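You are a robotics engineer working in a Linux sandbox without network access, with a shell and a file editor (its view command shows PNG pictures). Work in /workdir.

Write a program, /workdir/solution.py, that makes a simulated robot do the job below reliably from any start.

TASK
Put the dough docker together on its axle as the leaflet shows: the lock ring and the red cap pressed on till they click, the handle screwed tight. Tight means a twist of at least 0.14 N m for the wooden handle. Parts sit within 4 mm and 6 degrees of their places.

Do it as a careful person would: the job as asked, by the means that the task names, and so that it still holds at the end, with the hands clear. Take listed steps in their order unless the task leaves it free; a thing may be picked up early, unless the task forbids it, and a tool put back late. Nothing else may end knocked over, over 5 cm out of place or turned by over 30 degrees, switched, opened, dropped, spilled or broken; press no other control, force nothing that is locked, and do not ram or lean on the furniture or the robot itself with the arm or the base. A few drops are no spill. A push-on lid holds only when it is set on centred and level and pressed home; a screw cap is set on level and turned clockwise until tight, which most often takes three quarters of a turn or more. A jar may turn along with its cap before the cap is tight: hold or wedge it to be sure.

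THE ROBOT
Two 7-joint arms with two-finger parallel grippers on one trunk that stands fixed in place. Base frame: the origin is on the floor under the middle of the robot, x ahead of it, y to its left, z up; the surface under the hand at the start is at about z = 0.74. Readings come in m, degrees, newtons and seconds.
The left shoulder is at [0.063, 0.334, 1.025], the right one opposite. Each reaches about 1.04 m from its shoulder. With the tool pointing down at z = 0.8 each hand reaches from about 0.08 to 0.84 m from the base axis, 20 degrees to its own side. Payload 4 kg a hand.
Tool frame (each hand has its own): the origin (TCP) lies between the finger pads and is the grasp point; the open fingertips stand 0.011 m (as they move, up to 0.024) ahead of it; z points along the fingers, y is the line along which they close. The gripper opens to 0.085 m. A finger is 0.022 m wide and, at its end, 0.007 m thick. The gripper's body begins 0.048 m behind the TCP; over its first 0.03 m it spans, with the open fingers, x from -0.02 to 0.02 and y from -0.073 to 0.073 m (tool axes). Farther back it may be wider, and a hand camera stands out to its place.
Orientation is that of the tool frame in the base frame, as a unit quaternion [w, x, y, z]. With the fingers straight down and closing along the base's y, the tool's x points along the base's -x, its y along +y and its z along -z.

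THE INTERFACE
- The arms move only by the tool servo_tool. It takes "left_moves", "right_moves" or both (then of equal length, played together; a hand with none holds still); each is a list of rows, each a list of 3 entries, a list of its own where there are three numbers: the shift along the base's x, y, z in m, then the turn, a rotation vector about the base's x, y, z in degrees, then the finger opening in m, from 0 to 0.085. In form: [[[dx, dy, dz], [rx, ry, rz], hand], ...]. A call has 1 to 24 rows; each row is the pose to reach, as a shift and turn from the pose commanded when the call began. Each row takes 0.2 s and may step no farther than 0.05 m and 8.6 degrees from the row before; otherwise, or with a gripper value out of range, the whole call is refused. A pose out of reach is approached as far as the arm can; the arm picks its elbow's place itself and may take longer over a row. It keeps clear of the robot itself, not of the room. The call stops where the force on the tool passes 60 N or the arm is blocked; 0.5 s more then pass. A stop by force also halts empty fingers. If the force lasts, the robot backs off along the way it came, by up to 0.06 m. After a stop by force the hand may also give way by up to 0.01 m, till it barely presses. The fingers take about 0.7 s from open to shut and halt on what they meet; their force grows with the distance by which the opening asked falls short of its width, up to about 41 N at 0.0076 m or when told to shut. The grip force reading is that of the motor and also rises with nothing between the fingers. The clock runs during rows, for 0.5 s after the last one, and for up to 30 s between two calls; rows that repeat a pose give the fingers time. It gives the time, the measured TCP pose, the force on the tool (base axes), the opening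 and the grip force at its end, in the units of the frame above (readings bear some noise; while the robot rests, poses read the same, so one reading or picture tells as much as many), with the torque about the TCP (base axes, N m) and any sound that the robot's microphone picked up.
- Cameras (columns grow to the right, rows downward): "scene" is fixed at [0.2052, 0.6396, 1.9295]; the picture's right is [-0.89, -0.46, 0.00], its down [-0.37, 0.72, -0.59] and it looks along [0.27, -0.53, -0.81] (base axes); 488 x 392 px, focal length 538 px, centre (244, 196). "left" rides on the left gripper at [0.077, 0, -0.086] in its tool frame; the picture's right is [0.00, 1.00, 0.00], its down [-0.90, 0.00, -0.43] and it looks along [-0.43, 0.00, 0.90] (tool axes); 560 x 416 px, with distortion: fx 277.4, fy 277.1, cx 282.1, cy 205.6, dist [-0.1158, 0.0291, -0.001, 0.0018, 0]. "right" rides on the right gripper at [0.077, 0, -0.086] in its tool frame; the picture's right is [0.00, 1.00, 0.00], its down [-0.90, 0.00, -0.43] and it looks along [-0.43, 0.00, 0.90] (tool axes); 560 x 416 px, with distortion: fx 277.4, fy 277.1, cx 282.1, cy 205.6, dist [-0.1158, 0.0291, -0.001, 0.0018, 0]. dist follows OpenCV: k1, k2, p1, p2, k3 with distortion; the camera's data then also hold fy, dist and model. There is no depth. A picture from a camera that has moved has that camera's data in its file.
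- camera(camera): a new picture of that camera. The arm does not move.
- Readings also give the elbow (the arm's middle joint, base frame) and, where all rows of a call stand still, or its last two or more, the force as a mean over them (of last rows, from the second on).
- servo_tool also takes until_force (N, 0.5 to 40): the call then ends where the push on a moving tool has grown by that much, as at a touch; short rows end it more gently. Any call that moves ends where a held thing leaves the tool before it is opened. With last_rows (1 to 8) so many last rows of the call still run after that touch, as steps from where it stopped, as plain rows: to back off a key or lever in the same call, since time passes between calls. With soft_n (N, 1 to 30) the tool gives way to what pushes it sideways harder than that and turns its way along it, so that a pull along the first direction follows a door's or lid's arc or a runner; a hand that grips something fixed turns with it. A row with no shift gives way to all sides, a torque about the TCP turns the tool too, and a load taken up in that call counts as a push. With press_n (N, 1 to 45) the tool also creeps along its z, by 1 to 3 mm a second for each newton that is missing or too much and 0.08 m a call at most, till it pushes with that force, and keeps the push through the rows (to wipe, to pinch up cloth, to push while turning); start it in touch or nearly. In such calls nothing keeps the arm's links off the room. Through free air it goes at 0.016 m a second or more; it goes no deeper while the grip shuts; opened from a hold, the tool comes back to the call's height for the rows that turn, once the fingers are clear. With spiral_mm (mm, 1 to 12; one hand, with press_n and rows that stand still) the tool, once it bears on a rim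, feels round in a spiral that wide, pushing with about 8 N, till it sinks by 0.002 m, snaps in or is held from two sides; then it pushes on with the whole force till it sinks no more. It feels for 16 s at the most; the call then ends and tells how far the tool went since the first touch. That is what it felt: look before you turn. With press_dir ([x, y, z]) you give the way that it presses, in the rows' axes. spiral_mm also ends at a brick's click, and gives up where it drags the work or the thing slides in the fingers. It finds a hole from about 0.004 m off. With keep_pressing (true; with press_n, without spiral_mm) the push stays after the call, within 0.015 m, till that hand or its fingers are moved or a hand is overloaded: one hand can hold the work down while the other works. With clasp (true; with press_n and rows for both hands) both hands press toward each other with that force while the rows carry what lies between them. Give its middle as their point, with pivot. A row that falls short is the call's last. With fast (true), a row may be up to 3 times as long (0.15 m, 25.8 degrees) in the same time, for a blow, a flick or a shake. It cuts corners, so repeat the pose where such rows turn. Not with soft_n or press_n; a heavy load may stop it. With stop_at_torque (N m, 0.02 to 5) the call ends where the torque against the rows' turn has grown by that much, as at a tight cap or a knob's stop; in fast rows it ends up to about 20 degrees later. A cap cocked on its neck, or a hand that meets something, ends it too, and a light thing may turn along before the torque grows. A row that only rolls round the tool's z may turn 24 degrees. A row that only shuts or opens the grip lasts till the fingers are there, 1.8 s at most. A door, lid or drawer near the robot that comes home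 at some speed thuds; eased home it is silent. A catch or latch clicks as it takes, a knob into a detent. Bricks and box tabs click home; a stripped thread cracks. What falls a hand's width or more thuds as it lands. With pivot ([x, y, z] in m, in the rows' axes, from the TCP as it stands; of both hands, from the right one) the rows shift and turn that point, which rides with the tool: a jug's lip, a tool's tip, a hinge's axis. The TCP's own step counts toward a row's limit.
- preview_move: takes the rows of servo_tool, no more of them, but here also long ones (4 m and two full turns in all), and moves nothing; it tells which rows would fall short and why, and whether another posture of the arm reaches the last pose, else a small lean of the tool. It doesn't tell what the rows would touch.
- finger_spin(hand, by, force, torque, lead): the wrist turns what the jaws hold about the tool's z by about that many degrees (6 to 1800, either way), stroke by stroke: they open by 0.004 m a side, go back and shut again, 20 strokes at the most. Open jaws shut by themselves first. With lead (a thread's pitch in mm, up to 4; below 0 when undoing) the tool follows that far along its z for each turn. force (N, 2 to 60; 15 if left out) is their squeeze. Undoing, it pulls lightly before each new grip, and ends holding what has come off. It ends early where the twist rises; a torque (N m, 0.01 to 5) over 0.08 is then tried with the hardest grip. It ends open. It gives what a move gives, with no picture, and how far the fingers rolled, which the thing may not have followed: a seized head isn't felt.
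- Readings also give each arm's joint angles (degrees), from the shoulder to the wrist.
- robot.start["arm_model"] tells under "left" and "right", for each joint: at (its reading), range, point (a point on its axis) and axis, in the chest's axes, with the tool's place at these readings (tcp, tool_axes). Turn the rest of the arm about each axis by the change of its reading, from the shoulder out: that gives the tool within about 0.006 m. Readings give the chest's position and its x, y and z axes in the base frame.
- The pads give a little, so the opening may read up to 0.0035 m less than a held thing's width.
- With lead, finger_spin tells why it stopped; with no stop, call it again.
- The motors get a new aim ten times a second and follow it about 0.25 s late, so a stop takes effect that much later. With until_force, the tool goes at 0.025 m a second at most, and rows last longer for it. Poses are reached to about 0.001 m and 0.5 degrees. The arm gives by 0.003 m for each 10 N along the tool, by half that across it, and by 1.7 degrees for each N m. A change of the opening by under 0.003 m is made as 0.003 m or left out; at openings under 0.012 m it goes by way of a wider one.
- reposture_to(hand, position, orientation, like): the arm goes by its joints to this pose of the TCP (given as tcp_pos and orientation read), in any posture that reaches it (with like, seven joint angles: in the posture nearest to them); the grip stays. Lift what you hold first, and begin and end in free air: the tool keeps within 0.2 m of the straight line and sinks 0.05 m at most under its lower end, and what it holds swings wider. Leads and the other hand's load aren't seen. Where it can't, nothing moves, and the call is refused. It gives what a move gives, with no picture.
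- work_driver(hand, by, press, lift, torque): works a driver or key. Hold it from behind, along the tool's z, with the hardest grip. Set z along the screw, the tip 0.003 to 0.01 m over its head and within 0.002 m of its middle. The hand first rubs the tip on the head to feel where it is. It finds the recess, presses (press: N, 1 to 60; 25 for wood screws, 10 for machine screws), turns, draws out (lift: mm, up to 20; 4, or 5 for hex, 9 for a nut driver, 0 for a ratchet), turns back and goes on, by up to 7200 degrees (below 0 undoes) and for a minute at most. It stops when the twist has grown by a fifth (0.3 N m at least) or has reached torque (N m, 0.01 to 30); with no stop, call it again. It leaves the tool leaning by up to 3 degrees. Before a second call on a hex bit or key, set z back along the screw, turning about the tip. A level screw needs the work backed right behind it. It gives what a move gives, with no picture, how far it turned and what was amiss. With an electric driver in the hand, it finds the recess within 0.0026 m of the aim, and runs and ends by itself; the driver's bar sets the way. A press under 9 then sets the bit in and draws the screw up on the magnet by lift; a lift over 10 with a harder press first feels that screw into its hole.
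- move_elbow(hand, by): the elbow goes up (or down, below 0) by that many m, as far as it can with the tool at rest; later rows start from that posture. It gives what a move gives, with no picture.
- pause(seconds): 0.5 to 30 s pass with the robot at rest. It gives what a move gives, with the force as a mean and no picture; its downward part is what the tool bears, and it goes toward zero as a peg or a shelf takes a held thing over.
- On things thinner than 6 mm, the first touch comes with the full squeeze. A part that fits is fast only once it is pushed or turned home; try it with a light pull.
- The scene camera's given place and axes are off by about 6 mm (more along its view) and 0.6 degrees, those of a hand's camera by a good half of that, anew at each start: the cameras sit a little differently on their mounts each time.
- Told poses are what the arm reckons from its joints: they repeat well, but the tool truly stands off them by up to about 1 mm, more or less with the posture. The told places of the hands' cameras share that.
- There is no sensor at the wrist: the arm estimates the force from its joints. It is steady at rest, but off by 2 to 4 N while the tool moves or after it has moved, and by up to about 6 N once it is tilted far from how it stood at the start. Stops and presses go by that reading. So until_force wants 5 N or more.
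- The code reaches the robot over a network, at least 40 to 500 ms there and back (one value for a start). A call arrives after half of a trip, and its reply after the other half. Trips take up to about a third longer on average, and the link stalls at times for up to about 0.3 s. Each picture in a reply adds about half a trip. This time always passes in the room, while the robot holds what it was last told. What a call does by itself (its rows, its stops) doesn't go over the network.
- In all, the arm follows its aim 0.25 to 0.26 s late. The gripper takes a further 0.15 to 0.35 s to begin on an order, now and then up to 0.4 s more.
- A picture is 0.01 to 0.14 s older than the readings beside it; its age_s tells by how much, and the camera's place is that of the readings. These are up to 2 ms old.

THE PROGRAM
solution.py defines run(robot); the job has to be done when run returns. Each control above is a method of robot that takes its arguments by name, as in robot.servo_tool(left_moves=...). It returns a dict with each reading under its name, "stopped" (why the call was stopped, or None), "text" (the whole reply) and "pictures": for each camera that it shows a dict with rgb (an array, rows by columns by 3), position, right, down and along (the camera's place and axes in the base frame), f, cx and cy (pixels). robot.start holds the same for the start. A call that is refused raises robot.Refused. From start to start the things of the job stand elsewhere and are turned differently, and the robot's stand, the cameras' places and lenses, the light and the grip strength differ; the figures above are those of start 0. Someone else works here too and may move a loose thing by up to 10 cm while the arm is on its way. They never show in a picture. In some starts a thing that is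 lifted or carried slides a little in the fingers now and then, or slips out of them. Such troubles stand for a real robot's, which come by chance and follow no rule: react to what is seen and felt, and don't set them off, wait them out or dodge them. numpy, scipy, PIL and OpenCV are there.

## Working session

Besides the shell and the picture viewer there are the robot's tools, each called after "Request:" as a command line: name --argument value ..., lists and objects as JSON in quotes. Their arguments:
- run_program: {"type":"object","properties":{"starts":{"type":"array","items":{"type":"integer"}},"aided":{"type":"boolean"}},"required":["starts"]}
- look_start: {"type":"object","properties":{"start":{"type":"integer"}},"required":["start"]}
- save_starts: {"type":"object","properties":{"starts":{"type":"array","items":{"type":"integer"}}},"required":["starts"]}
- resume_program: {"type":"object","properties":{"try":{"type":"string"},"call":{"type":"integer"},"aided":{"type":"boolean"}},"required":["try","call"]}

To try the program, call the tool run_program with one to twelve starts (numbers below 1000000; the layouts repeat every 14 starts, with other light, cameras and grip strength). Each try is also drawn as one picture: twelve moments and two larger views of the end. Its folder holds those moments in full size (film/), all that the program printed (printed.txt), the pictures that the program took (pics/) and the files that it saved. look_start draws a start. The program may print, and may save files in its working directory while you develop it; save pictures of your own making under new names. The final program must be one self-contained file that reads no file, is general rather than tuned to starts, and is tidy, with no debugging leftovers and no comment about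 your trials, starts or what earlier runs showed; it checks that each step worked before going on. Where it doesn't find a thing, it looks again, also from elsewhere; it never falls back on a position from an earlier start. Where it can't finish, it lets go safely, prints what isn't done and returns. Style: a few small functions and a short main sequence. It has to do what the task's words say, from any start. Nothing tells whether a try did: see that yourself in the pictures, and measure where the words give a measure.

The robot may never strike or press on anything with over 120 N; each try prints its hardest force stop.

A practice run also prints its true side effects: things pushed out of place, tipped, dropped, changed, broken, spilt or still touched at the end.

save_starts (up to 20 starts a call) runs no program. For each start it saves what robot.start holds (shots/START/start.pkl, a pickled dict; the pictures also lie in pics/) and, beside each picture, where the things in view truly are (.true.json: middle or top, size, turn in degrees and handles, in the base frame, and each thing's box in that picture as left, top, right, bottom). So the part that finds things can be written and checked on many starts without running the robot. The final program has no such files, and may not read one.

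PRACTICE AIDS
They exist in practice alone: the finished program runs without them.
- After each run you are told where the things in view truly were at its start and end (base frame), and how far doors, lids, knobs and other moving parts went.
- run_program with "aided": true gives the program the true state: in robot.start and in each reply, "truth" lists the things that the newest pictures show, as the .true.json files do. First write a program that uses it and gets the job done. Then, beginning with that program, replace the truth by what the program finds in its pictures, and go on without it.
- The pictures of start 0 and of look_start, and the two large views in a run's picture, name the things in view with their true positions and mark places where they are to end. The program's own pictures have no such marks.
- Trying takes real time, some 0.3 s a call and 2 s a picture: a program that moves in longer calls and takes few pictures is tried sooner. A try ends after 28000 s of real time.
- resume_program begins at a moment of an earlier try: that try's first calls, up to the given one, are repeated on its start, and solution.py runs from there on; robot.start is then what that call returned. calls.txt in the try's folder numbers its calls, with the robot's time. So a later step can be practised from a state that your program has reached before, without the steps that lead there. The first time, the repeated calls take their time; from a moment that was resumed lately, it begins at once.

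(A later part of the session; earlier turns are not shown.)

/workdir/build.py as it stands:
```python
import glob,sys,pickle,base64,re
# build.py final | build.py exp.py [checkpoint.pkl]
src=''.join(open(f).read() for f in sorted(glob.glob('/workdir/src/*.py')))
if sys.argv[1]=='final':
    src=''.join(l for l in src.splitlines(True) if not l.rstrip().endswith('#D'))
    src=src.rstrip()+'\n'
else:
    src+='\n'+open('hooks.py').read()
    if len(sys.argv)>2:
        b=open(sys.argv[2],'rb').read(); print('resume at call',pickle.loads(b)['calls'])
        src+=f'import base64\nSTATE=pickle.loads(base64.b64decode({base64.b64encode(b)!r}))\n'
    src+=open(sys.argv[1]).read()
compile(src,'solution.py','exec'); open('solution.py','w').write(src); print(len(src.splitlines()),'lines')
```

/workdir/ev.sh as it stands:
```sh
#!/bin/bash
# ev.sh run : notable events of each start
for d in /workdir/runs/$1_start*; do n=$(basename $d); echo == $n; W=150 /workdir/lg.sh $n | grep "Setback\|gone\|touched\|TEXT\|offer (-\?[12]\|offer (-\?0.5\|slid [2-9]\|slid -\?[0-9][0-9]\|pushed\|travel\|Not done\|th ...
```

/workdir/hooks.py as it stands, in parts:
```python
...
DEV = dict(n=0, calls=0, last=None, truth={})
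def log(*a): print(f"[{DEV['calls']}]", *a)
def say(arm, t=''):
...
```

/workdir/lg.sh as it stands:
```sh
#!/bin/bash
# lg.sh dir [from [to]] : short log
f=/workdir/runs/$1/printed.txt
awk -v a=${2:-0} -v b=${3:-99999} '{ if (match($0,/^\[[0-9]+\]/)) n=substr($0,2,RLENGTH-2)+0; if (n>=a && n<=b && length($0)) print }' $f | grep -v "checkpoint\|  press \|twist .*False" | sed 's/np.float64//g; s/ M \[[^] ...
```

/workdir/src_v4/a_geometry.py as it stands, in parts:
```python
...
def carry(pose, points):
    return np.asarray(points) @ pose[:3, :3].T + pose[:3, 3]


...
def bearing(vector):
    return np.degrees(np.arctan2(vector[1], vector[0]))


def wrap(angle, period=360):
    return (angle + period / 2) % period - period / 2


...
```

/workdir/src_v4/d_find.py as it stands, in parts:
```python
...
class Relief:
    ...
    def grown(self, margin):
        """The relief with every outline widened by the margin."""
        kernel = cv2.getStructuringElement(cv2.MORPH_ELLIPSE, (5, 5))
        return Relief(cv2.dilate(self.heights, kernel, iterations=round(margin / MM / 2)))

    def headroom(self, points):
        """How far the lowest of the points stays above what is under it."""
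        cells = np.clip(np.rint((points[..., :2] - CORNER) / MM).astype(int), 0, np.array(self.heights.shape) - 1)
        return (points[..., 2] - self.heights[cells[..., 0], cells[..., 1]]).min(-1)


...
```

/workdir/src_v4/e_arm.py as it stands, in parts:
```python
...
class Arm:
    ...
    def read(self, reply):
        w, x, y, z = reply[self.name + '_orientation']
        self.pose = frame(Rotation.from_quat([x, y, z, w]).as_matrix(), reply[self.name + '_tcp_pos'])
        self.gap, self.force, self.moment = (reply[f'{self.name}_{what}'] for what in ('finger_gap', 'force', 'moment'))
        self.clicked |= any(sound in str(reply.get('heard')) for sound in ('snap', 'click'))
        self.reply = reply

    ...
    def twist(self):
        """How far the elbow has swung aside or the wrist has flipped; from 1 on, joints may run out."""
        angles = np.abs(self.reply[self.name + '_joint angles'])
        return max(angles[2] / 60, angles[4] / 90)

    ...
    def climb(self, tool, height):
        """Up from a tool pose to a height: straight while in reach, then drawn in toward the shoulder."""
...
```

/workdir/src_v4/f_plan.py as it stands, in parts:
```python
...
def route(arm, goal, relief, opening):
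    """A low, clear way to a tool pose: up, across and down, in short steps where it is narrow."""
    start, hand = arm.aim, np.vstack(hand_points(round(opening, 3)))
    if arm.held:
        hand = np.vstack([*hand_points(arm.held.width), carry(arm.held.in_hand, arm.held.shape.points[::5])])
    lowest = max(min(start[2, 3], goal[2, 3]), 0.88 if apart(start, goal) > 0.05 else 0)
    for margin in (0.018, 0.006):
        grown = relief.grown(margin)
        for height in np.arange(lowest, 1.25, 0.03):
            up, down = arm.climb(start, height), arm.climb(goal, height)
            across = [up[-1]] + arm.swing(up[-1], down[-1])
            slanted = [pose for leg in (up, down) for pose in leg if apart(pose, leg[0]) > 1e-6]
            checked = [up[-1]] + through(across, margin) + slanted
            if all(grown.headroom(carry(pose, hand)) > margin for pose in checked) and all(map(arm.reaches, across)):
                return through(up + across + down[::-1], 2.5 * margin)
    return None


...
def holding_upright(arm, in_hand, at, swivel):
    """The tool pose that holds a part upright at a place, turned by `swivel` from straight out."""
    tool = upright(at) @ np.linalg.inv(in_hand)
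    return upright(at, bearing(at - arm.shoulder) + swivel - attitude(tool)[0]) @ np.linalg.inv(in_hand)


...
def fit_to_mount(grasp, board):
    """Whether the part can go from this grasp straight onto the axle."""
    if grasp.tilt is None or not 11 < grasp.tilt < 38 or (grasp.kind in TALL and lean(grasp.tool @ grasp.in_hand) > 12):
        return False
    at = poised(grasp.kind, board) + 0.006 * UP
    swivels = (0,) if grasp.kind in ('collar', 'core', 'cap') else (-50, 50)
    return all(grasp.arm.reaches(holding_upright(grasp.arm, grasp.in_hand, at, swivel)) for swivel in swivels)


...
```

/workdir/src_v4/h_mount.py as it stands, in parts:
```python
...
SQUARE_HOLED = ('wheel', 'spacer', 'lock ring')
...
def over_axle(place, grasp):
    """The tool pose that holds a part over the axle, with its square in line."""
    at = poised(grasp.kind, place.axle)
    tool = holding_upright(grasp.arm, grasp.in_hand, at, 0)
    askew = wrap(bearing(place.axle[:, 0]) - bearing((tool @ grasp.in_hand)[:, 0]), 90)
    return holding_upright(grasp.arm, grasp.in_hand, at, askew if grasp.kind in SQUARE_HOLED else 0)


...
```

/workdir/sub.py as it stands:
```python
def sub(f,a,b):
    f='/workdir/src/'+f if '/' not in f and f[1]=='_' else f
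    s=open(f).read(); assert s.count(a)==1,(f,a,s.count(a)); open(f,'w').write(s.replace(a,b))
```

```bash
cd /workdir && cat > p1.py <<'EOF'
from sub import sub
sub('f_plan.py','''        for height in np.arange(lowest, 1.25, 0.03):
            up, down = arm.climb(start, height), arm.climb(goal, height)
''','''        free = [end[2, 3] + margin + 0.004 - grown.headroom(carry(end, hand)) for end in (start, goal)]
        for height in np.arange(lowest, 1.25, 0.03):
            up, down = arm.climb(start, max(height, free[0])), arm.climb(goal, max(height, free[1]))
''')
sub('f_plan.py',"in ('collar', 'core', 'cap') else","in ('collar', 'cap') else")
sub('h_mount.py','''    askew = wrap(bearing(place.axle[:, 0]) - bearing((tool @ grasp.in_hand)[:, 0]), 90)
    return holding_upright(grasp.arm, grasp.in_hand, at, askew if grasp.kind in SQUARE_HOLED else 0)
''','''    if grasp.kind not in (*SQUARE_HOLED, 'core'):
        return tool
    below = place.board if grasp.kind == 'core' else place.axle
    askew = wrap(bearing(below[:, 0]) - bearing((tool @ grasp.in_hand)[:, 0]), 90)
    return holding_upright(grasp.arm, grasp.in_hand, at, askew)
''')
EOF
python3 p1.py; cat t9.py
```

```text
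# offline planning test: the whole job on a kinematic stand-in, true layouts or random ones (N>=100)
import dev
from dev import *
from multiprocessing import Pool
class R:
    Refused=KeyError
    start={'chest position':[0,0,1.025],**{h+k:v for h in('left','right') for k,v in(('_orientation',[0,0,1,0]),('_tcp_pos',[0,0,0]),('_finger_gap',0.085),('_force',[0,0,0]),('_moment',[0,0,0]),('_joint angles',[0]*7))},'stopped':None}
def layout(st):
    T=true_things(st); ax=[t for k,t in T if k=='axle'][0]; B=upright((*ax['centre'][:2],BOARD_Z),ax['yaw']+90); th=[]
    for k,t in T:
        if k=='axle': continue
        p=true_pose(k,t)
        if k!='handle' and t['tilt']%180:
            out=beyond(B,BOARD,p[:2,3]); p=frame(tipped(t['tilt'],bearing(B[:,0])+90*out.argmax()),t['centre'])
        th.append(Thing(k,p,1)); th[-1].examined=True
    return B,th
def one(st):
    cv2.setNumThreads(1); t0=time.time(); out=[]
    P=Workplace(R); P.board,P.loose=layout(st); P.bench=bench_relief(P.board)
    if st>=100:
        rng=np.random.default_rng(st); keep_=[]
        for t in P.loose:
            while 1:
                loc=rng.uniform((-0.17,-0.38),(0.11,0.38)); at=carry(P.board,(*loc,0))[:2]
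                axes=turn(rng.uniform(0,360)*UP)@(turn([0,90,0]) if t.kind=='handle' else np.eye(3))
                t.pose=resting(t.kind,axes,at,BOARD_Z); r=P.bench if not keep_ else rel
                if r.grown(0.006).headroom(t.points)>-0.001: break
            keep_.append(t); rel=Relief(r.heights.copy()); rel.add(t.points)
    def follow(a,path,**o): a.aim=a.pose=path[-1]; a.gap=max(a.opening,a.opening+0.012); return True
    Arm.follow=follow; Arm.can_follow=lambda *a:True
    for a in P.arms: a.aim=a.pose=a.home
    dev.confirm=lambda place,thing,arm,tool: place.go(arm, arm.climb(tool, tool[2, 3] + 0.07)[-1])
    def around(at,kinds):
        t=P.loose[-1]
        t.examined=True
        if t.quality==0: t.quality=1; out.append(f'relay {t.kind} lean {lean(t.pose):.0f}')
    P.look_around=around
    real=dev.__dict__.setdefault('real_push',dev.push_aside)
    def push(place,thing):
        ok=real(place,thing)
        if ok:
            a=[a for a in P.arms if a.distance_to(a.home)>0.01][0]; way=unit((a.aim-thing.pose)[:3,3]*(1,1,0))
            thing.pose=resting(thing.kind,np.eye(3) if thing.kind not in TALL else thing.pose[:3,:3],(thing.pose[:3,3]+PUSH*way)[:2],BOARD_Z); P.loose.append(thing); out.append('PUSH '+thing.kind)
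        return ok
    dev.push_aside=push
    try:
        clear_the_axle(P); out.append('|')
        for kind,seat in STEPS:
            g=fetch(P,kind); a=g.arm
            tool=holding_upright(a,g.in_hand,np.r_[P.board[:2,3],max(seat,TIP_Z)+0.022+g.shape.height/2],0); P.go(a,nudged(tool,-(g.shape.radius+0.024)*heading(attitude(tool)[0])))
            a.held=None; P.stack.append(Thing(kind,upright((*P.board[:2,3],seat+g.shape.height/2)),1))
            if g.opening-g.width<0.012: out.append('tight '+kind)
    except (Setback,GiveUp) as e: out.append('FAIL '+str(e))
    return f'{st} ({time.time()-t0:.0f}s): '+', '.join(out)
if __name__=='__main__':
    with Pool(2) as p:
        for r in p.imap(one,list(map(int,sys.argv[1:]))): print(r,flush=True)
```

```bash
cd /workdir && time python3 t9.py 0 1 2 3 4 5 6 7 8 9 10 11 12 13 100 101 102 103 104 105 2>&1 | cut -c1-220
```

```text
0 (34s): relay spacer lean 0, relay wheel lean 0, |, relay wheel lean 0, relay handle lean 0
1 (31s): relay spacer lean 0, |, relay handle lean 0
2 (36s): relay core lean 0, relay handle lean 90, |, PUSH spacer, relay spacer lean 0, relay wheel lean 0, relay handle lean 0
3 (26s): |, tight spacer, relay wheel lean 0, relay handle lean 0
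4 (31s): relay handle lean 90, |, relay wheel lean 0, relay handle lean 0
5 (26s): relay handle lean 90, |, relay handle lean 0
6 (33s): relay spacer lean 0, relay handle lean 90, relay core lean 0, |, relay wheel lean 0, relay wheel lean 0, relay collar lean 0, relay handle lean 0
7 (27s): |, relay spacer lean 0, relay handle lean 0
8 (28s): relay wheel lean 0, |, relay wheel lean 0, relay spacer lean 0, relay wheel lean 0, relay collar lean 0, relay handle lean 0
9 (26s): relay handle lean 90, |, relay lock ring lean 0, relay handle lean 0
10 (30s): PUSH spacer, relay handle lean 0, |
11 (26s): relay handle lean 0, |, relay wheel lean 0, relay lock ring lean 0
12 (29s): relay spacer lean 0, |, relay handle lean 90, relay handle lean 0
13 (33s): relay spacer lean 0, |, relay wheel lean 0, relay handle lean 0
100 (28s): relay spacer lean 0, |, relay wheel lean 0, relay handle lean 0
101 (33s): relay handle lean 90, |, relay wheel lean 0, relay handle lean 0
102 (26s): |, relay wheel lean 0, relay handle lean 0
103 (26s): |, relay handle lean 90, relay handle lean 0
104 (34s): relay wheel lean 0, |, relay wheel lean 0, relay collar lean 0, relay handle lean 0
105 (29s): relay core lean 0, |, relay spacer lean 0, relay handle lean 0
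real	4m58.715s
user	9m41.031s
sys	0m5.431s
```

```bash
cd /workdir && python3 - <<'EOF'
s=open('hooks.py').read()
s=s.replace('''def log(*a): print(f"[{DEV['calls']}]", *a)''','''import builtins
def to_file(*a):
    with open('log.txt', 'a') as f: builtins.print(*a, file=f)
def print(*a): builtins.print(str(a[0])[:110]); to_file(*a)
def log(*a): to_file(f"[{DEV['calls']}]", *a)''')
open('hooks.py','w').write(s)
s=open('lg.sh').read().replace('f=/workdir/runs/$1/printed.txt','f=/workdir/runs/$1/log.txt; [ -f $f ] || f=/workdir/runs/$1/printed.txt'); open('lg.sh','w').write(s)
s=open('ev.sh').read().replace('n=$(basename $d);','n=$(basename $d); f=$d/log.txt; [ -f $f ] || f=$d/printed.txt;').replace('"\'snap\'" $d/printed.txt','"\'snap\'" $f').replace('*\'" $d/printed.txt','*\'" $f').replace('Setback\\|gone','Setback\\|twist.*True\\|gone'); open('ev.sh','w').write(s)
EOF
cat ev.sh; python3 build.py x0.py
```

```text
#!/bin/bash
# ev.sh run : notable events of each start
for d in /workdir/runs/$1_start*; do n=$(basename $d); f=$d/log.txt; [ -f $f ] || f=$d/printed.txt; echo == $n; W=150 /workdir/lg.sh $n | grep "Setback\|twist.*True\|gone\|touched\|TEXT\|offer (-\?[12]\|offer (-\?0.5\|slid [2-9]\|slid -\?[0-9][0-9]\|pushed\|travel\|Not done\|thud\|Trace\|Error" | sed 's/ err .*gap/ gap/; s/ q \[[^]]*\]\?//' | cut -c1-${W:-120} | head -${N:-25}; grep -c "'snap'" $f; grep -o "'heard': '[^']*'" $f | sort | uniq -c | grep -v snap; done
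1622 lines
```

Request:
run_program --starts '[44,48,49,50,51,52,53,54]' --aided false

```text
start 44: the program ran to its end; ended at 1068 s after 465 calls; force stops 0; side effects: none; picture: runs/026_start44/film.png
truly, at the start (base frame, m): brass collar middle [0.505, 0.119, 0.756], turned 134.0 degrees; brass collar middle [0.558, 0.09, 0.756], turned -39.0 degrees; square core middle [0.754, 0.062, 0.805], turned 98.0 degrees; spiked wheel middle [0.759, 0.156, 0.757], turned -115.0 degrees; spacer ring middle [0.652, -0.134, 0.757], turned -161.0 degrees; spiked wheel middle [0.652, 0.394, 0.757], turned -157.0 degrees; spacer ring middle [0.848, -0.157, 0.754], turned -57.0 degrees; spiked wheel middle [0.733, 0.402, 0.757], turned -86.0 degrees; spacer ring middle [0.691, 0.139, 0.757], turned 103.0 degrees; spiked wheel middle [0.639, 0.275, 0.757], turned -50.0 degrees; spacer ring middle [0.725, -0.174, 0.757], turned 174.0 degrees; spiked wheel middle [0.643, 0.483, 0.755], turned 128.0 degrees; lock ring middle [0.731, 0.472, 0.756], turned -153.0 degrees; wooden handle middle [0.707, -0.015, 0.764], turned -56.0 degrees; handle cap middle [0.614, 0.063, 0.76], turned 18.0 degrees; docker axle middle [0.688, 0.079, 0.856], turned -86.0 degrees
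truly, at the end (base frame, m): brass collar middle [0.505, 0.119, 0.756], turned 134.0 degrees; square core middle [0.688, 0.079, 0.888], turned -176.0 degrees; spiked wheel middle [0.688, 0.079, 0.845], turned -176.0 degrees; spacer ring middle [0.688, 0.078, 0.875], turned -175.0 degrees; spiked wheel middle [0.688, 0.078, 0.884], turned -176.0 degrees; spacer ring middle [0.861, -0.156, 0.745], turned -54.0 degrees; spiked wheel middle [0.688, 0.079, 0.904], turned -87.0 degrees; spacer ring middle [0.688, 0.079, 0.855], turned -176.0 degrees; spiked wheel middle [0.688, 0.079, 0.865], turned -85.0 degrees; spacer ring middle [0.688, 0.079, 0.894], turned -176.0 degrees; spiked wheel middle [0.643, 0.483, 0.755], turned 128.0 degrees; lock ring middle [0.731, 0.472, 0.756], turned -153.0 degrees; wooden handle middle [0.583, -0.179, 0.764], turned -164.0 degrees; handle cap middle [0.614, 0.063, 0.76], turned 18.0 degrees
Setback: the spacer can be neither gripped nor pushed.
Setback: the spacer can be neither gripped nor pushed.
Setback: the spacer can be neither gripped nor pushed.
Setback: the spacer can be neither gripped nor pushed.
Setback: the spacer can be neither gripped nor pushed.
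Setback: the spacer can be neither gripped nor pushed.
Setback: the spacer can be neither gripped nor pushed.
Setback: the spacer can be neither gripped nor pushed.
Setback: the spacer can be neither gripped nor pushed.
Setback: the spacer can be neither gripped nor pushed.
Not done, because of too many setbacks. Still to be fitted: spacer, wheel, lock ring, collar, handle, cap.
real 2168 s

start 48: the program ran to its end; ended at 1079 s after 507 calls; force stops 0; side effects: none; picture: runs/026_start48/film.png
truly, at the start (base frame, m): brass collar middle [0.477, -0.243, 0.75], turned 80.0 degrees; brass collar middle [0.531, -0.258, 0.756], turned -161.0 degrees; square core middle [0.772, -0.067, 0.805], turned -177.0 degrees; spiked wheel middle [0.711, 0.056, 0.757], turned -122.0 degrees; spacer ring middle [0.617, -0.097, 0.757], turned -108.0 degrees; spiked wheel middle [0.647, 0.223, 0.757], turned -159.0 degrees; spacer ring middle [0.78, -0.364, 0.757], turned 156.0 degrees; spiked wheel middle [0.835, 0.249, 0.755], turned 63.0 degrees; spacer ring middle [0.722, -0.305, 0.757], turned 21.0 degrees; spiked wheel middle [0.617, 0.06, 0.757], turned -118.0 degrees; spacer ring middle [0.661, -0.314, 0.757], turned 172.0 degrees; spiked wheel middle [0.647, 0.329, 0.754], turned 153.0 degrees; lock ring middle [0.744, 0.303, 0.756], turned 166.0 degrees; wooden handle middle [0.691, -0.152, 0.764], turned -19.0 degrees; handle cap middle [0.591, -0.169, 0.76], turned -96.0 degrees; docker axle middle [0.673, -0.084, 0.856], turned -93.0 degrees
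truly, at the end (base frame, m): brass collar middle [0.476, -0.242, 0.75], turned 81.0 degrees; brass collar middle [0.673, -0.084, 0.831], turned 177.0 degrees; square core middle [0.673, -0.084, 0.888], turned 86.0 degrees; spiked wheel middle [0.54, 0.125, 0.757], turned -129.0 degrees; spacer ring middle [0.532, -0.001, 0.757], turned -75.0 degrees; spiked wheel middle [0.647, 0.223, 0.757], turned -159.0 degrees; spacer ring middle [0.78, -0.364, 0.757], turned 156.0 degrees; spiked wheel middle [0.835, 0.249, 0.755], turned 63.0 degrees; spacer ring middle [0.722, -0.305, 0.757], turned 21.0 degrees; spiked wheel middle [0.663, 0.094, 0.757], turned -112.0 degrees; spacer ring middle [0.661, -0.314, 0.757], turned 172.0 degrees; spiked wheel middle [0.647, 0.329, 0.754], turned 153.0 degrees; lock ring middle [0.744, 0.303, 0.756], turned 166.0 degrees; wooden handle middle [0.565, -0.33, 0.764], turned -180.0 degrees; handle cap middle [0.591, -0.169, 0.76], turned -96.0 degrees; wooden tray middle [0.585, 0.662, 0.755], turned -93.0 degrees
Setback: the top of the axle is not to be seen.
Setback: the top of the axle is not to be seen.
Setback: the top of the axle is not to be seen.
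Setback: the top of the axle is not to be seen.
Setback: the top of the axle is not to be seen.
Setback: the top of the axle is not to be seen.
Setback: the top of the axle is not to be seen.
Setback: the top of the axle is not to be seen.
Setback: the top of the axle is not to be seen.
Setback: the top of the axle is not to be seen.
Not done, because of too many setbacks. Still to be fitted: wheel, spacer, wheel, spacer, wheel, spacer, wheel
real 2121 s

start 49: the program ran to its end; ended at 808 s after 432 calls; force stops 0; side effects: none; picture: runs/026_start49/film.png
truly, at the start (base frame, m): brass collar middle [0.566, -0.125, 0.756], turned -177.0 degrees; brass collar middle [0.57, -0.031, 0.756], turned -133.0 degrees; square core middle [0.768, -0.274, 0.805], turned 167.0 degrees; spiked wheel middle [0.748, 0.028, 0.757], turned -58.0 degrees; spacer ring middle [0.657, -0.137, 0.757], turned -8.0 degrees; spiked wheel middle [0.738, 0.156, 0.757], turned -90.0 degrees; spacer ring middle [0.715, -0.413, 0.757], turned 34.0 degrees; spiked wheel middle [0.772, 0.263, 0.757], turned -56.0 degrees; spacer ring middle [0.682, -0.282, 0.757], turned 125.0 degrees; spiked wheel middle [0.65, 0.068, 0.757], turned -150.0 degrees; spacer ring middle [0.819, -0.361, 0.754], turned 108.0 degrees; spiked wheel middle [0.626, 0.174, 0.757], turned 25.0 degrees; lock ring middle [0.625, 0.276, 0.756], turned -132.0 degrees; wooden handle middle [0.652, -0.222, 0.764], turned -19.0 degrees; handle cap middle [0.537, -0.076, 0.76], turned -12.0 degrees; docker axle middle [0.673, -0.069, 0.856], turned -90.0 degrees
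truly, at the end (base frame, m): brass collar middle [0.673, -0.069, 0.944], turned 177.0 degrees; square core middle [0.673, -0.069, 0.888], turned 177.0 degrees; spiked wheel middle [0.672, -0.069, 0.845], turned -93.0 degrees; spiked wheel middle [0.673, -0.069, 0.884], turned -93.0 degrees; spacer ring middle [0.673, -0.068, 0.894], turned 87.0 degrees; spiked wheel middle [0.673, -0.068, 0.924], turned -92.0 degrees; spacer ring middle [0.673, -0.069, 0.875], turned 176.0 degrees; spiked wheel middle [0.672, -0.069, 0.865], turned 177.0 degrees; spacer ring middle [0.673, -0.068, 0.914], turned 87.0 degrees; spiked wheel middle [0.673, -0.068, 0.904], turned -3.0 degrees; lock ring middle [0.673, -0.069, 0.936], turned 178.0 degrees; wooden handle middle [0.673, -0.069, 0.987], turned -159.0 degrees; handle cap middle [0.673, -0.069, 1.027], turned -14.0 degrees; wooden tray middle [0.547, 0.671, 0.755], turned -90.0 degrees
The docker is put together.
real 2482 s

start 50: the program ran to its end; ended at 1213 s after 561 calls; force stops 0; side effects: none; picture: runs/026_start50/film.png
truly, at the start (base frame, m): brass collar middle [0.448, 0.068, 0.75], turned 75.0 degrees; brass collar middle [0.533, -0.234, 0.756], turned 91.0 degrees; square core middle [0.574, 0.14, 0.805], turned 107.0 degrees; spiked wheel middle [0.661, -0.065, 0.757], turned -62.0 degrees; spacer ring middle [0.594, -0.093, 0.757], turned -179.0 degrees; spiked wheel middle [0.661, 0.446, 0.753], turned 148.0 degrees; spacer ring middle [0.765, -0.295, 0.757], turned -119.0 degrees; spiked wheel middle [0.785, 0.343, 0.754], turned 109.0 degrees; spacer ring middle [0.71, -0.142, 0.757], turned 3.0 degrees; spiked wheel middle [0.711, 0.065, 0.757], turned 125.0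 degrees; spacer ring middle [0.78, -0.231, 0.755], turned -101.0 degrees; spiked wheel middle [0.605, 0.291, 0.757], turned -99.0 degrees; lock ring middle [0.732, 0.257, 0.756], turned -58.0 degrees; wooden handle middle [0.642, 0.189, 0.764], turned 171.0 degrees; handle cap middle [0.49, -0.082, 0.76], turned -169.0 degrees; docker axle middle [0.636, 0.035, 0.856], turned -90.0 degrees
truly, at the end (base frame, m): brass collar middle [0.636, 0.035, 0.944], turned 73.0 degrees; spiked wheel middle [0.636, 0.035, 0.845], turned -92.0 degrees; spiked wheel middle [0.636, 0.035, 0.924], turned -3.0 degrees; spiked wheel middle [0.636, 0.035, 0.904], turned 87.0 degrees; spiked wheel middle [0.636, 0.035, 0.865], turned 87.0 degrees; spiked wheel middle [0.636, 0.035, 0.884], turned -93.0 degrees; lock ring middle [0.636, 0.035, 0.936], turned -93.0 degrees; wooden handle middle [0.636, 0.035, 0.987], turned 61.0 degrees; handle cap middle [0.636, 0.035, 1.027], turned -174.0 degrees
Setback: no room for the fingers at the collar.
Setback: the collar can be neither gripped nor pushed.
The docker is put together.
real 3193 s

start 51: the program ran to its end; ended at 1017 s after 518 calls; force stops 0; side effects: none; picture: runs/026_start51/film.png
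truly, at the start (base frame, m): brass collar middle [0.508, 0.092, 0.756], turned 31.0 degrees; brass collar middle [0.475, -0.188, 0.756], turned 134.0 degrees; square core middle [0.748, -0.206, 0.805], turned -30.0 degrees; spiked wheel middle [0.755, -0.03, 0.757], turned -96.0 degrees; spacer ring middle [0.669, -0.21, 0.757], turned -102.0 degrees; spiked wheel middle [0.592, -0.058, 0.757], turned 26.0 degrees; spacer ring middle [0.742, -0.453, 0.757], turned 133.0 degrees; spiked wheel middle [0.668, 0.242, 0.757], turned -143.0 degrees; spacer ring middle [0.64, -0.266, 0.757], turned -152.0 degrees; spiked wheel middle [0.682, 0.048, 0.757], turned 87.0 degrees; spacer ring middle [0.621, -0.436, 0.757], turned -125.0 degrees; spiked wheel middle [0.679, 0.134, 0.757], turned 85.0 degrees; lock ring middle [0.772, 0.297, 0.755], turned 84.0 degrees; wooden handle middle [0.679, -0.15, 0.764], turned 169.0 degrees; handle cap middle [0.503, -0.253, 0.76], turned -21.0 degrees; docker axle middle [0.655, -0.1, 0.856], turned -94.0 degrees
truly, at the end (base frame, m): brass collar middle [0.655, -0.1, 0.944], turned 14.0 degrees; square core middle [0.655, -0.1, 0.888], turned -5.0 degrees; spiked wheel middle [0.655, -0.1, 0.865], turned -95.0 degrees; spacer ring middle [0.655, -0.1, 0.855], turned -94.0 degrees; spiked wheel middle [0.655, -0.1, 0.845], turned -5.0 degrees; spacer ring middle [0.655, -0.1, 0.914], turned 175.0 degrees; spiked wheel middle [0.655, -0.1, 0.924], turned 175.0 degrees; spacer ring middle [0.655, -0.1, 0.875], turned 176.0 degrees; spiked wheel middle [0.655, -0.1, 0.884], turned 85.0 degrees; spacer ring middle [0.655, -0.1, 0.894], turned -95.0 degrees; spiked wheel middle [0.655, -0.1, 0.904], turned 85.0 degrees; lock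 ring middle [0.655, -0.1, 0.936], turned 175.0 degrees; wooden handle middle [0.655, -0.1, 0.987], turned 109.0 degrees; handle cap middle [0.655, -0.1, 1.027], turned -15.0 degrees; wooden tray middle [0.576, 0.646, 0.755], turned -94.0 degrees
Setback: the fingers missed the wheel.
The docker is put together.
real 2801 s

start 52: the program ran to its end; ended at 1128 s after 526 calls; force stops 0; side effects: none; picture: runs/026_start52/film.png
truly, at the start (base frame, m): brass collar middle [0.48, 0.116, 0.744], turned -15.0 degrees; brass collar middle [0.504, 0.044, 0.756], turned 4.0 degrees; square core middle [0.669, 0.155, 0.805], turned 75.0 degrees; spiked wheel middle [0.754, 0.178, 0.757], turned -163.0 degrees; spacer ring middle [0.641, -0.102, 0.757], turned -77.0 degrees; spiked wheel middle [0.734, 0.319, 0.757], turned -87.0 degrees; spacer ring middle [0.751, -0.156, 0.757], turned 170.0 degrees; spiked wheel middle [0.689, 0.423, 0.757], turned 90.0 degrees; spacer ring middle [0.743, 0.09, 0.757], turned 110.0 degrees; spiked wheel middle [0.61, 0.239, 0.757], turned -167.0 degrees; spacer ring middle [0.718, -0.266, 0.757], turned 58.0 degrees; spiked wheel middle [0.801, 0.357, 0.757], turned -88.0 degrees; lock ring middle [0.605, 0.411, 0.756], turned 173.0 degrees; wooden handle middle [0.645, -0.024, 0.764], turned 99.0 degrees; handle cap middle [0.522, -0.096, 0.76], turned -109.0 degrees
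truly, at the end (base frame, m): brass collar middle [0.682, 0.091, 0.944], turned -47.0 degrees; brass collar middle [0.682, 0.091, 0.831], turned 150.0 degrees; spiked wheel middle [0.682, 0.09, 0.924], turned -180.0 degrees; spacer ring middle [0.682, 0.091, 0.875], turned -90.0 degrees; spiked wheel middle [0.682, 0.09, 0.865], turned -89.0 degrees; spacer ring middle [0.682, 0.09, 0.894], turned -180.0 degrees; spiked wheel middle [0.682, 0.091, 0.904], turned 90.0 degrees; spacer ring middle [0.681, 0.091, 0.855], turned 90.0 degrees; spiked wheel middle [0.681, 0.091, 0.845], turned -180.0 degrees; spacer ring middle [0.682, 0.09, 0.914], turned 90.0 degrees; spiked wheel middle [0.682, 0.09, 0.884], turned -89.0 degrees; lock ring middle [0.682, 0.091, 0.936], turned -180.0 degrees; wooden handle middle [0.682, 0.091, 0.987], turned -148.0 degrees; handle cap middle [0.682, 0.091, 1.027], turned -104.0 degrees
Setback: stopped in row 14 (left hand): the held thing left the tool; the commanded pose is now the measured o
Setback: the fingers missed the wheel.
The docker is put together.
real 3157 s

start 53: the program ran to its end; ended at 1097 s after 558 calls; force stops 0; side effects: none; picture: runs/026_start53/film.png
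truly, at the start (base frame, m): brass collar middle [0.577, -0.005, 0.756], turned 100.0 degrees; brass collar middle [0.617, -0.359, 0.756], turned 53.0 degrees; square core middle [0.629, -0.119, 0.805], turned 153.0 degrees; spiked wheel middle [0.75, 0.044, 0.757], turned -82.0 degrees; spacer ring middle [0.732, -0.183, 0.757], turned 173.0 degrees; spiked wheel middle [0.671, 0.203, 0.757], turned -114.0 degrees; spacer ring middle [0.776, -0.34, 0.757], turned 63.0 degrees; spiked wheel middle [0.787, 0.268, 0.756], turned -32.0 degrees; spacer ring middle [0.645, -0.203, 0.757], turned -122.0 degrees; spiked wheel middle [0.6, 0.077, 0.757], turned -172.0 degrees; spacer ring middle [0.692, -0.354, 0.757], turned -90.0 degrees; spiked wheel middle [0.596, 0.311, 0.757], turned -29.0 degrees; lock ring middle [0.737, 0.374, 0.755], turned 109.0 degrees; wooden handle middle [0.681, 0.027, 0.764], turned -179.0 degrees; handle cap middle [0.588, -0.058, 0.76], turned 54.0 degrees; docker axle middle [0.676, -0.037, 0.856], turned -84.0 degrees
truly, at the end (base frame, m): spiked wheel middle [0.676, -0.037, 0.845], turned -83.0 degrees; spiked wheel middle [0.676, -0.037, 0.884], turned -172.0 degrees; spiked wheel middle [0.676, -0.037, 0.924], turned -83.0 degrees; spiked wheel middle [0.676, -0.037, 0.865], turned -171.0 degrees; spiked wheel middle [0.676, -0.037, 0.904], turned -83.0 degrees; lock ring middle [0.676, -0.037, 0.936], turned -173.0 degrees; wooden handle middle [0.675, -0.037, 0.987], turned -122.0 degrees; handle cap middle [0.675, -0.037, 1.027], turned 62.0 degrees; wooden tray middle [0.476, 0.686, 0.755], turned -84.0 degrees
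Setback: the arm fell short.
Setback: the arm fell short.
Setback: stopped in row 17 (right hand): the held thing left the tool; the commanded pose is now the measured 
Setback: stopped in row 13 (left hand): the held thing left the tool; the commanded pose is now the measured o
The docker is put together.
real 3092 s

start 54: the program ran to its end; ended at 966 s after 489 calls; force stops 0; side effects: none; picture: runs/026_start54/film.png
truly, at the start (base frame, m): brass collar middle [0.519, -0.419, 0.756], turned -173.0 degrees; brass collar middle [0.517, -0.185, 0.756], turned -142.0 degrees; square core middle [0.741, -0.246, 0.805], turned 145.0 degrees; spiked wheel middle [0.789, -0.043, 0.757], turned -18.0 degrees; spacer ring middle [0.74, -0.125, 0.757], turned -86.0 degrees; spiked wheel middle [0.775, 0.06, 0.757], turned -99.0 degrees; spacer ring middle [0.6, -0.517, 0.757], turned -81.0 degrees; spiked wheel middle [0.837, 0.134, 0.757], turned -156.0 degrees; spacer ring middle [0.75, -0.362, 0.757], turned 168.0 degrees; spiked wheel middle [0.662, -0.078, 0.757], turned -91.0 degrees; spacer ring middle [0.582, -0.449, 0.757], turned 79.0 degrees; spiked wheel middle [0.677, 0.113, 0.757], turned 177.0 degrees; lock ring middle [0.663, 0.184, 0.756], turned 72.0 degrees; wooden handle middle [0.695, -0.3, 0.764], turned 52.0 degrees; handle cap middle [0.579, -0.146, 0.76], turned -92.0 degrees; docker axle middle [0.677, -0.153, 0.856], turned -99.0 degrees
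truly, at the end (base frame, m): brass collar middle [0.677, -0.153, 0.944], turned -152.0 degrees; square core middle [0.677, -0.153, 0.888], turned 82.0 degrees; spiked wheel middle [0.677, -0.153, 0.865], turned -9.0 degrees; spacer ring middle [0.677, -0.153, 0.855], turned -99.0 degrees; spiked wheel middle [0.677, -0.153, 0.884], turned -98.0 degrees; spacer ring middle [0.677, -0.153, 0.914], turned -9.0 degrees; spiked wheel middle [0.677, -0.153, 0.924], turned 171.0 degrees; spacer ring middle [0.677, -0.153, 0.875], turned 172.0 degrees; spiked wheel middle [0.677, -0.153, 0.845], turned -99.0 degrees; spacer ring middle [0.677, -0.153, 0.894], turned 81.0 degrees; spiked wheel middle [0.677, -0.153, 0.904], turned 171.0 degrees; lock ring middle [0.677, -0.153, 0.936], turned 82.0 degrees; wooden handle middle [0.677, -0.153, 0.987], turned -81.0 degrees; handle cap middle [0.677, -0.153, 1.027], turned -109.0 degrees; wooden tray middle [0.664, 0.597, 0.755], turned -99.0 degrees
Setback: the fingers missed the collar.
Setback: stopped in row 12 (right hand): the held thing left the tool; the commanded pose is now the measured 
The docker is put together.
real 2809 s
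```

```bash
cd /workdir && wc -l src/*.py && ls runs | tail -20
```

```text
  138 src/a_geometry.py
   99 src/b_shapes.py
  120 src/c_fit.py
  303 src/d_find.py
  121 src/e_arm.py
  193 src/f_plan.py
  347 src/g_job.py
  207 src/h_mount.py
   42 src/i_main.py
 1570 total
022_start37
022_start39
022_start40
023_start31
023_start41
024_start41
025_start42
025_start43
025_start45
025_start46
025_start47
025_start55
026_start44
026_start48
026_start49
026_start50
026_start51
026_start52
026_start53
026_start54
```

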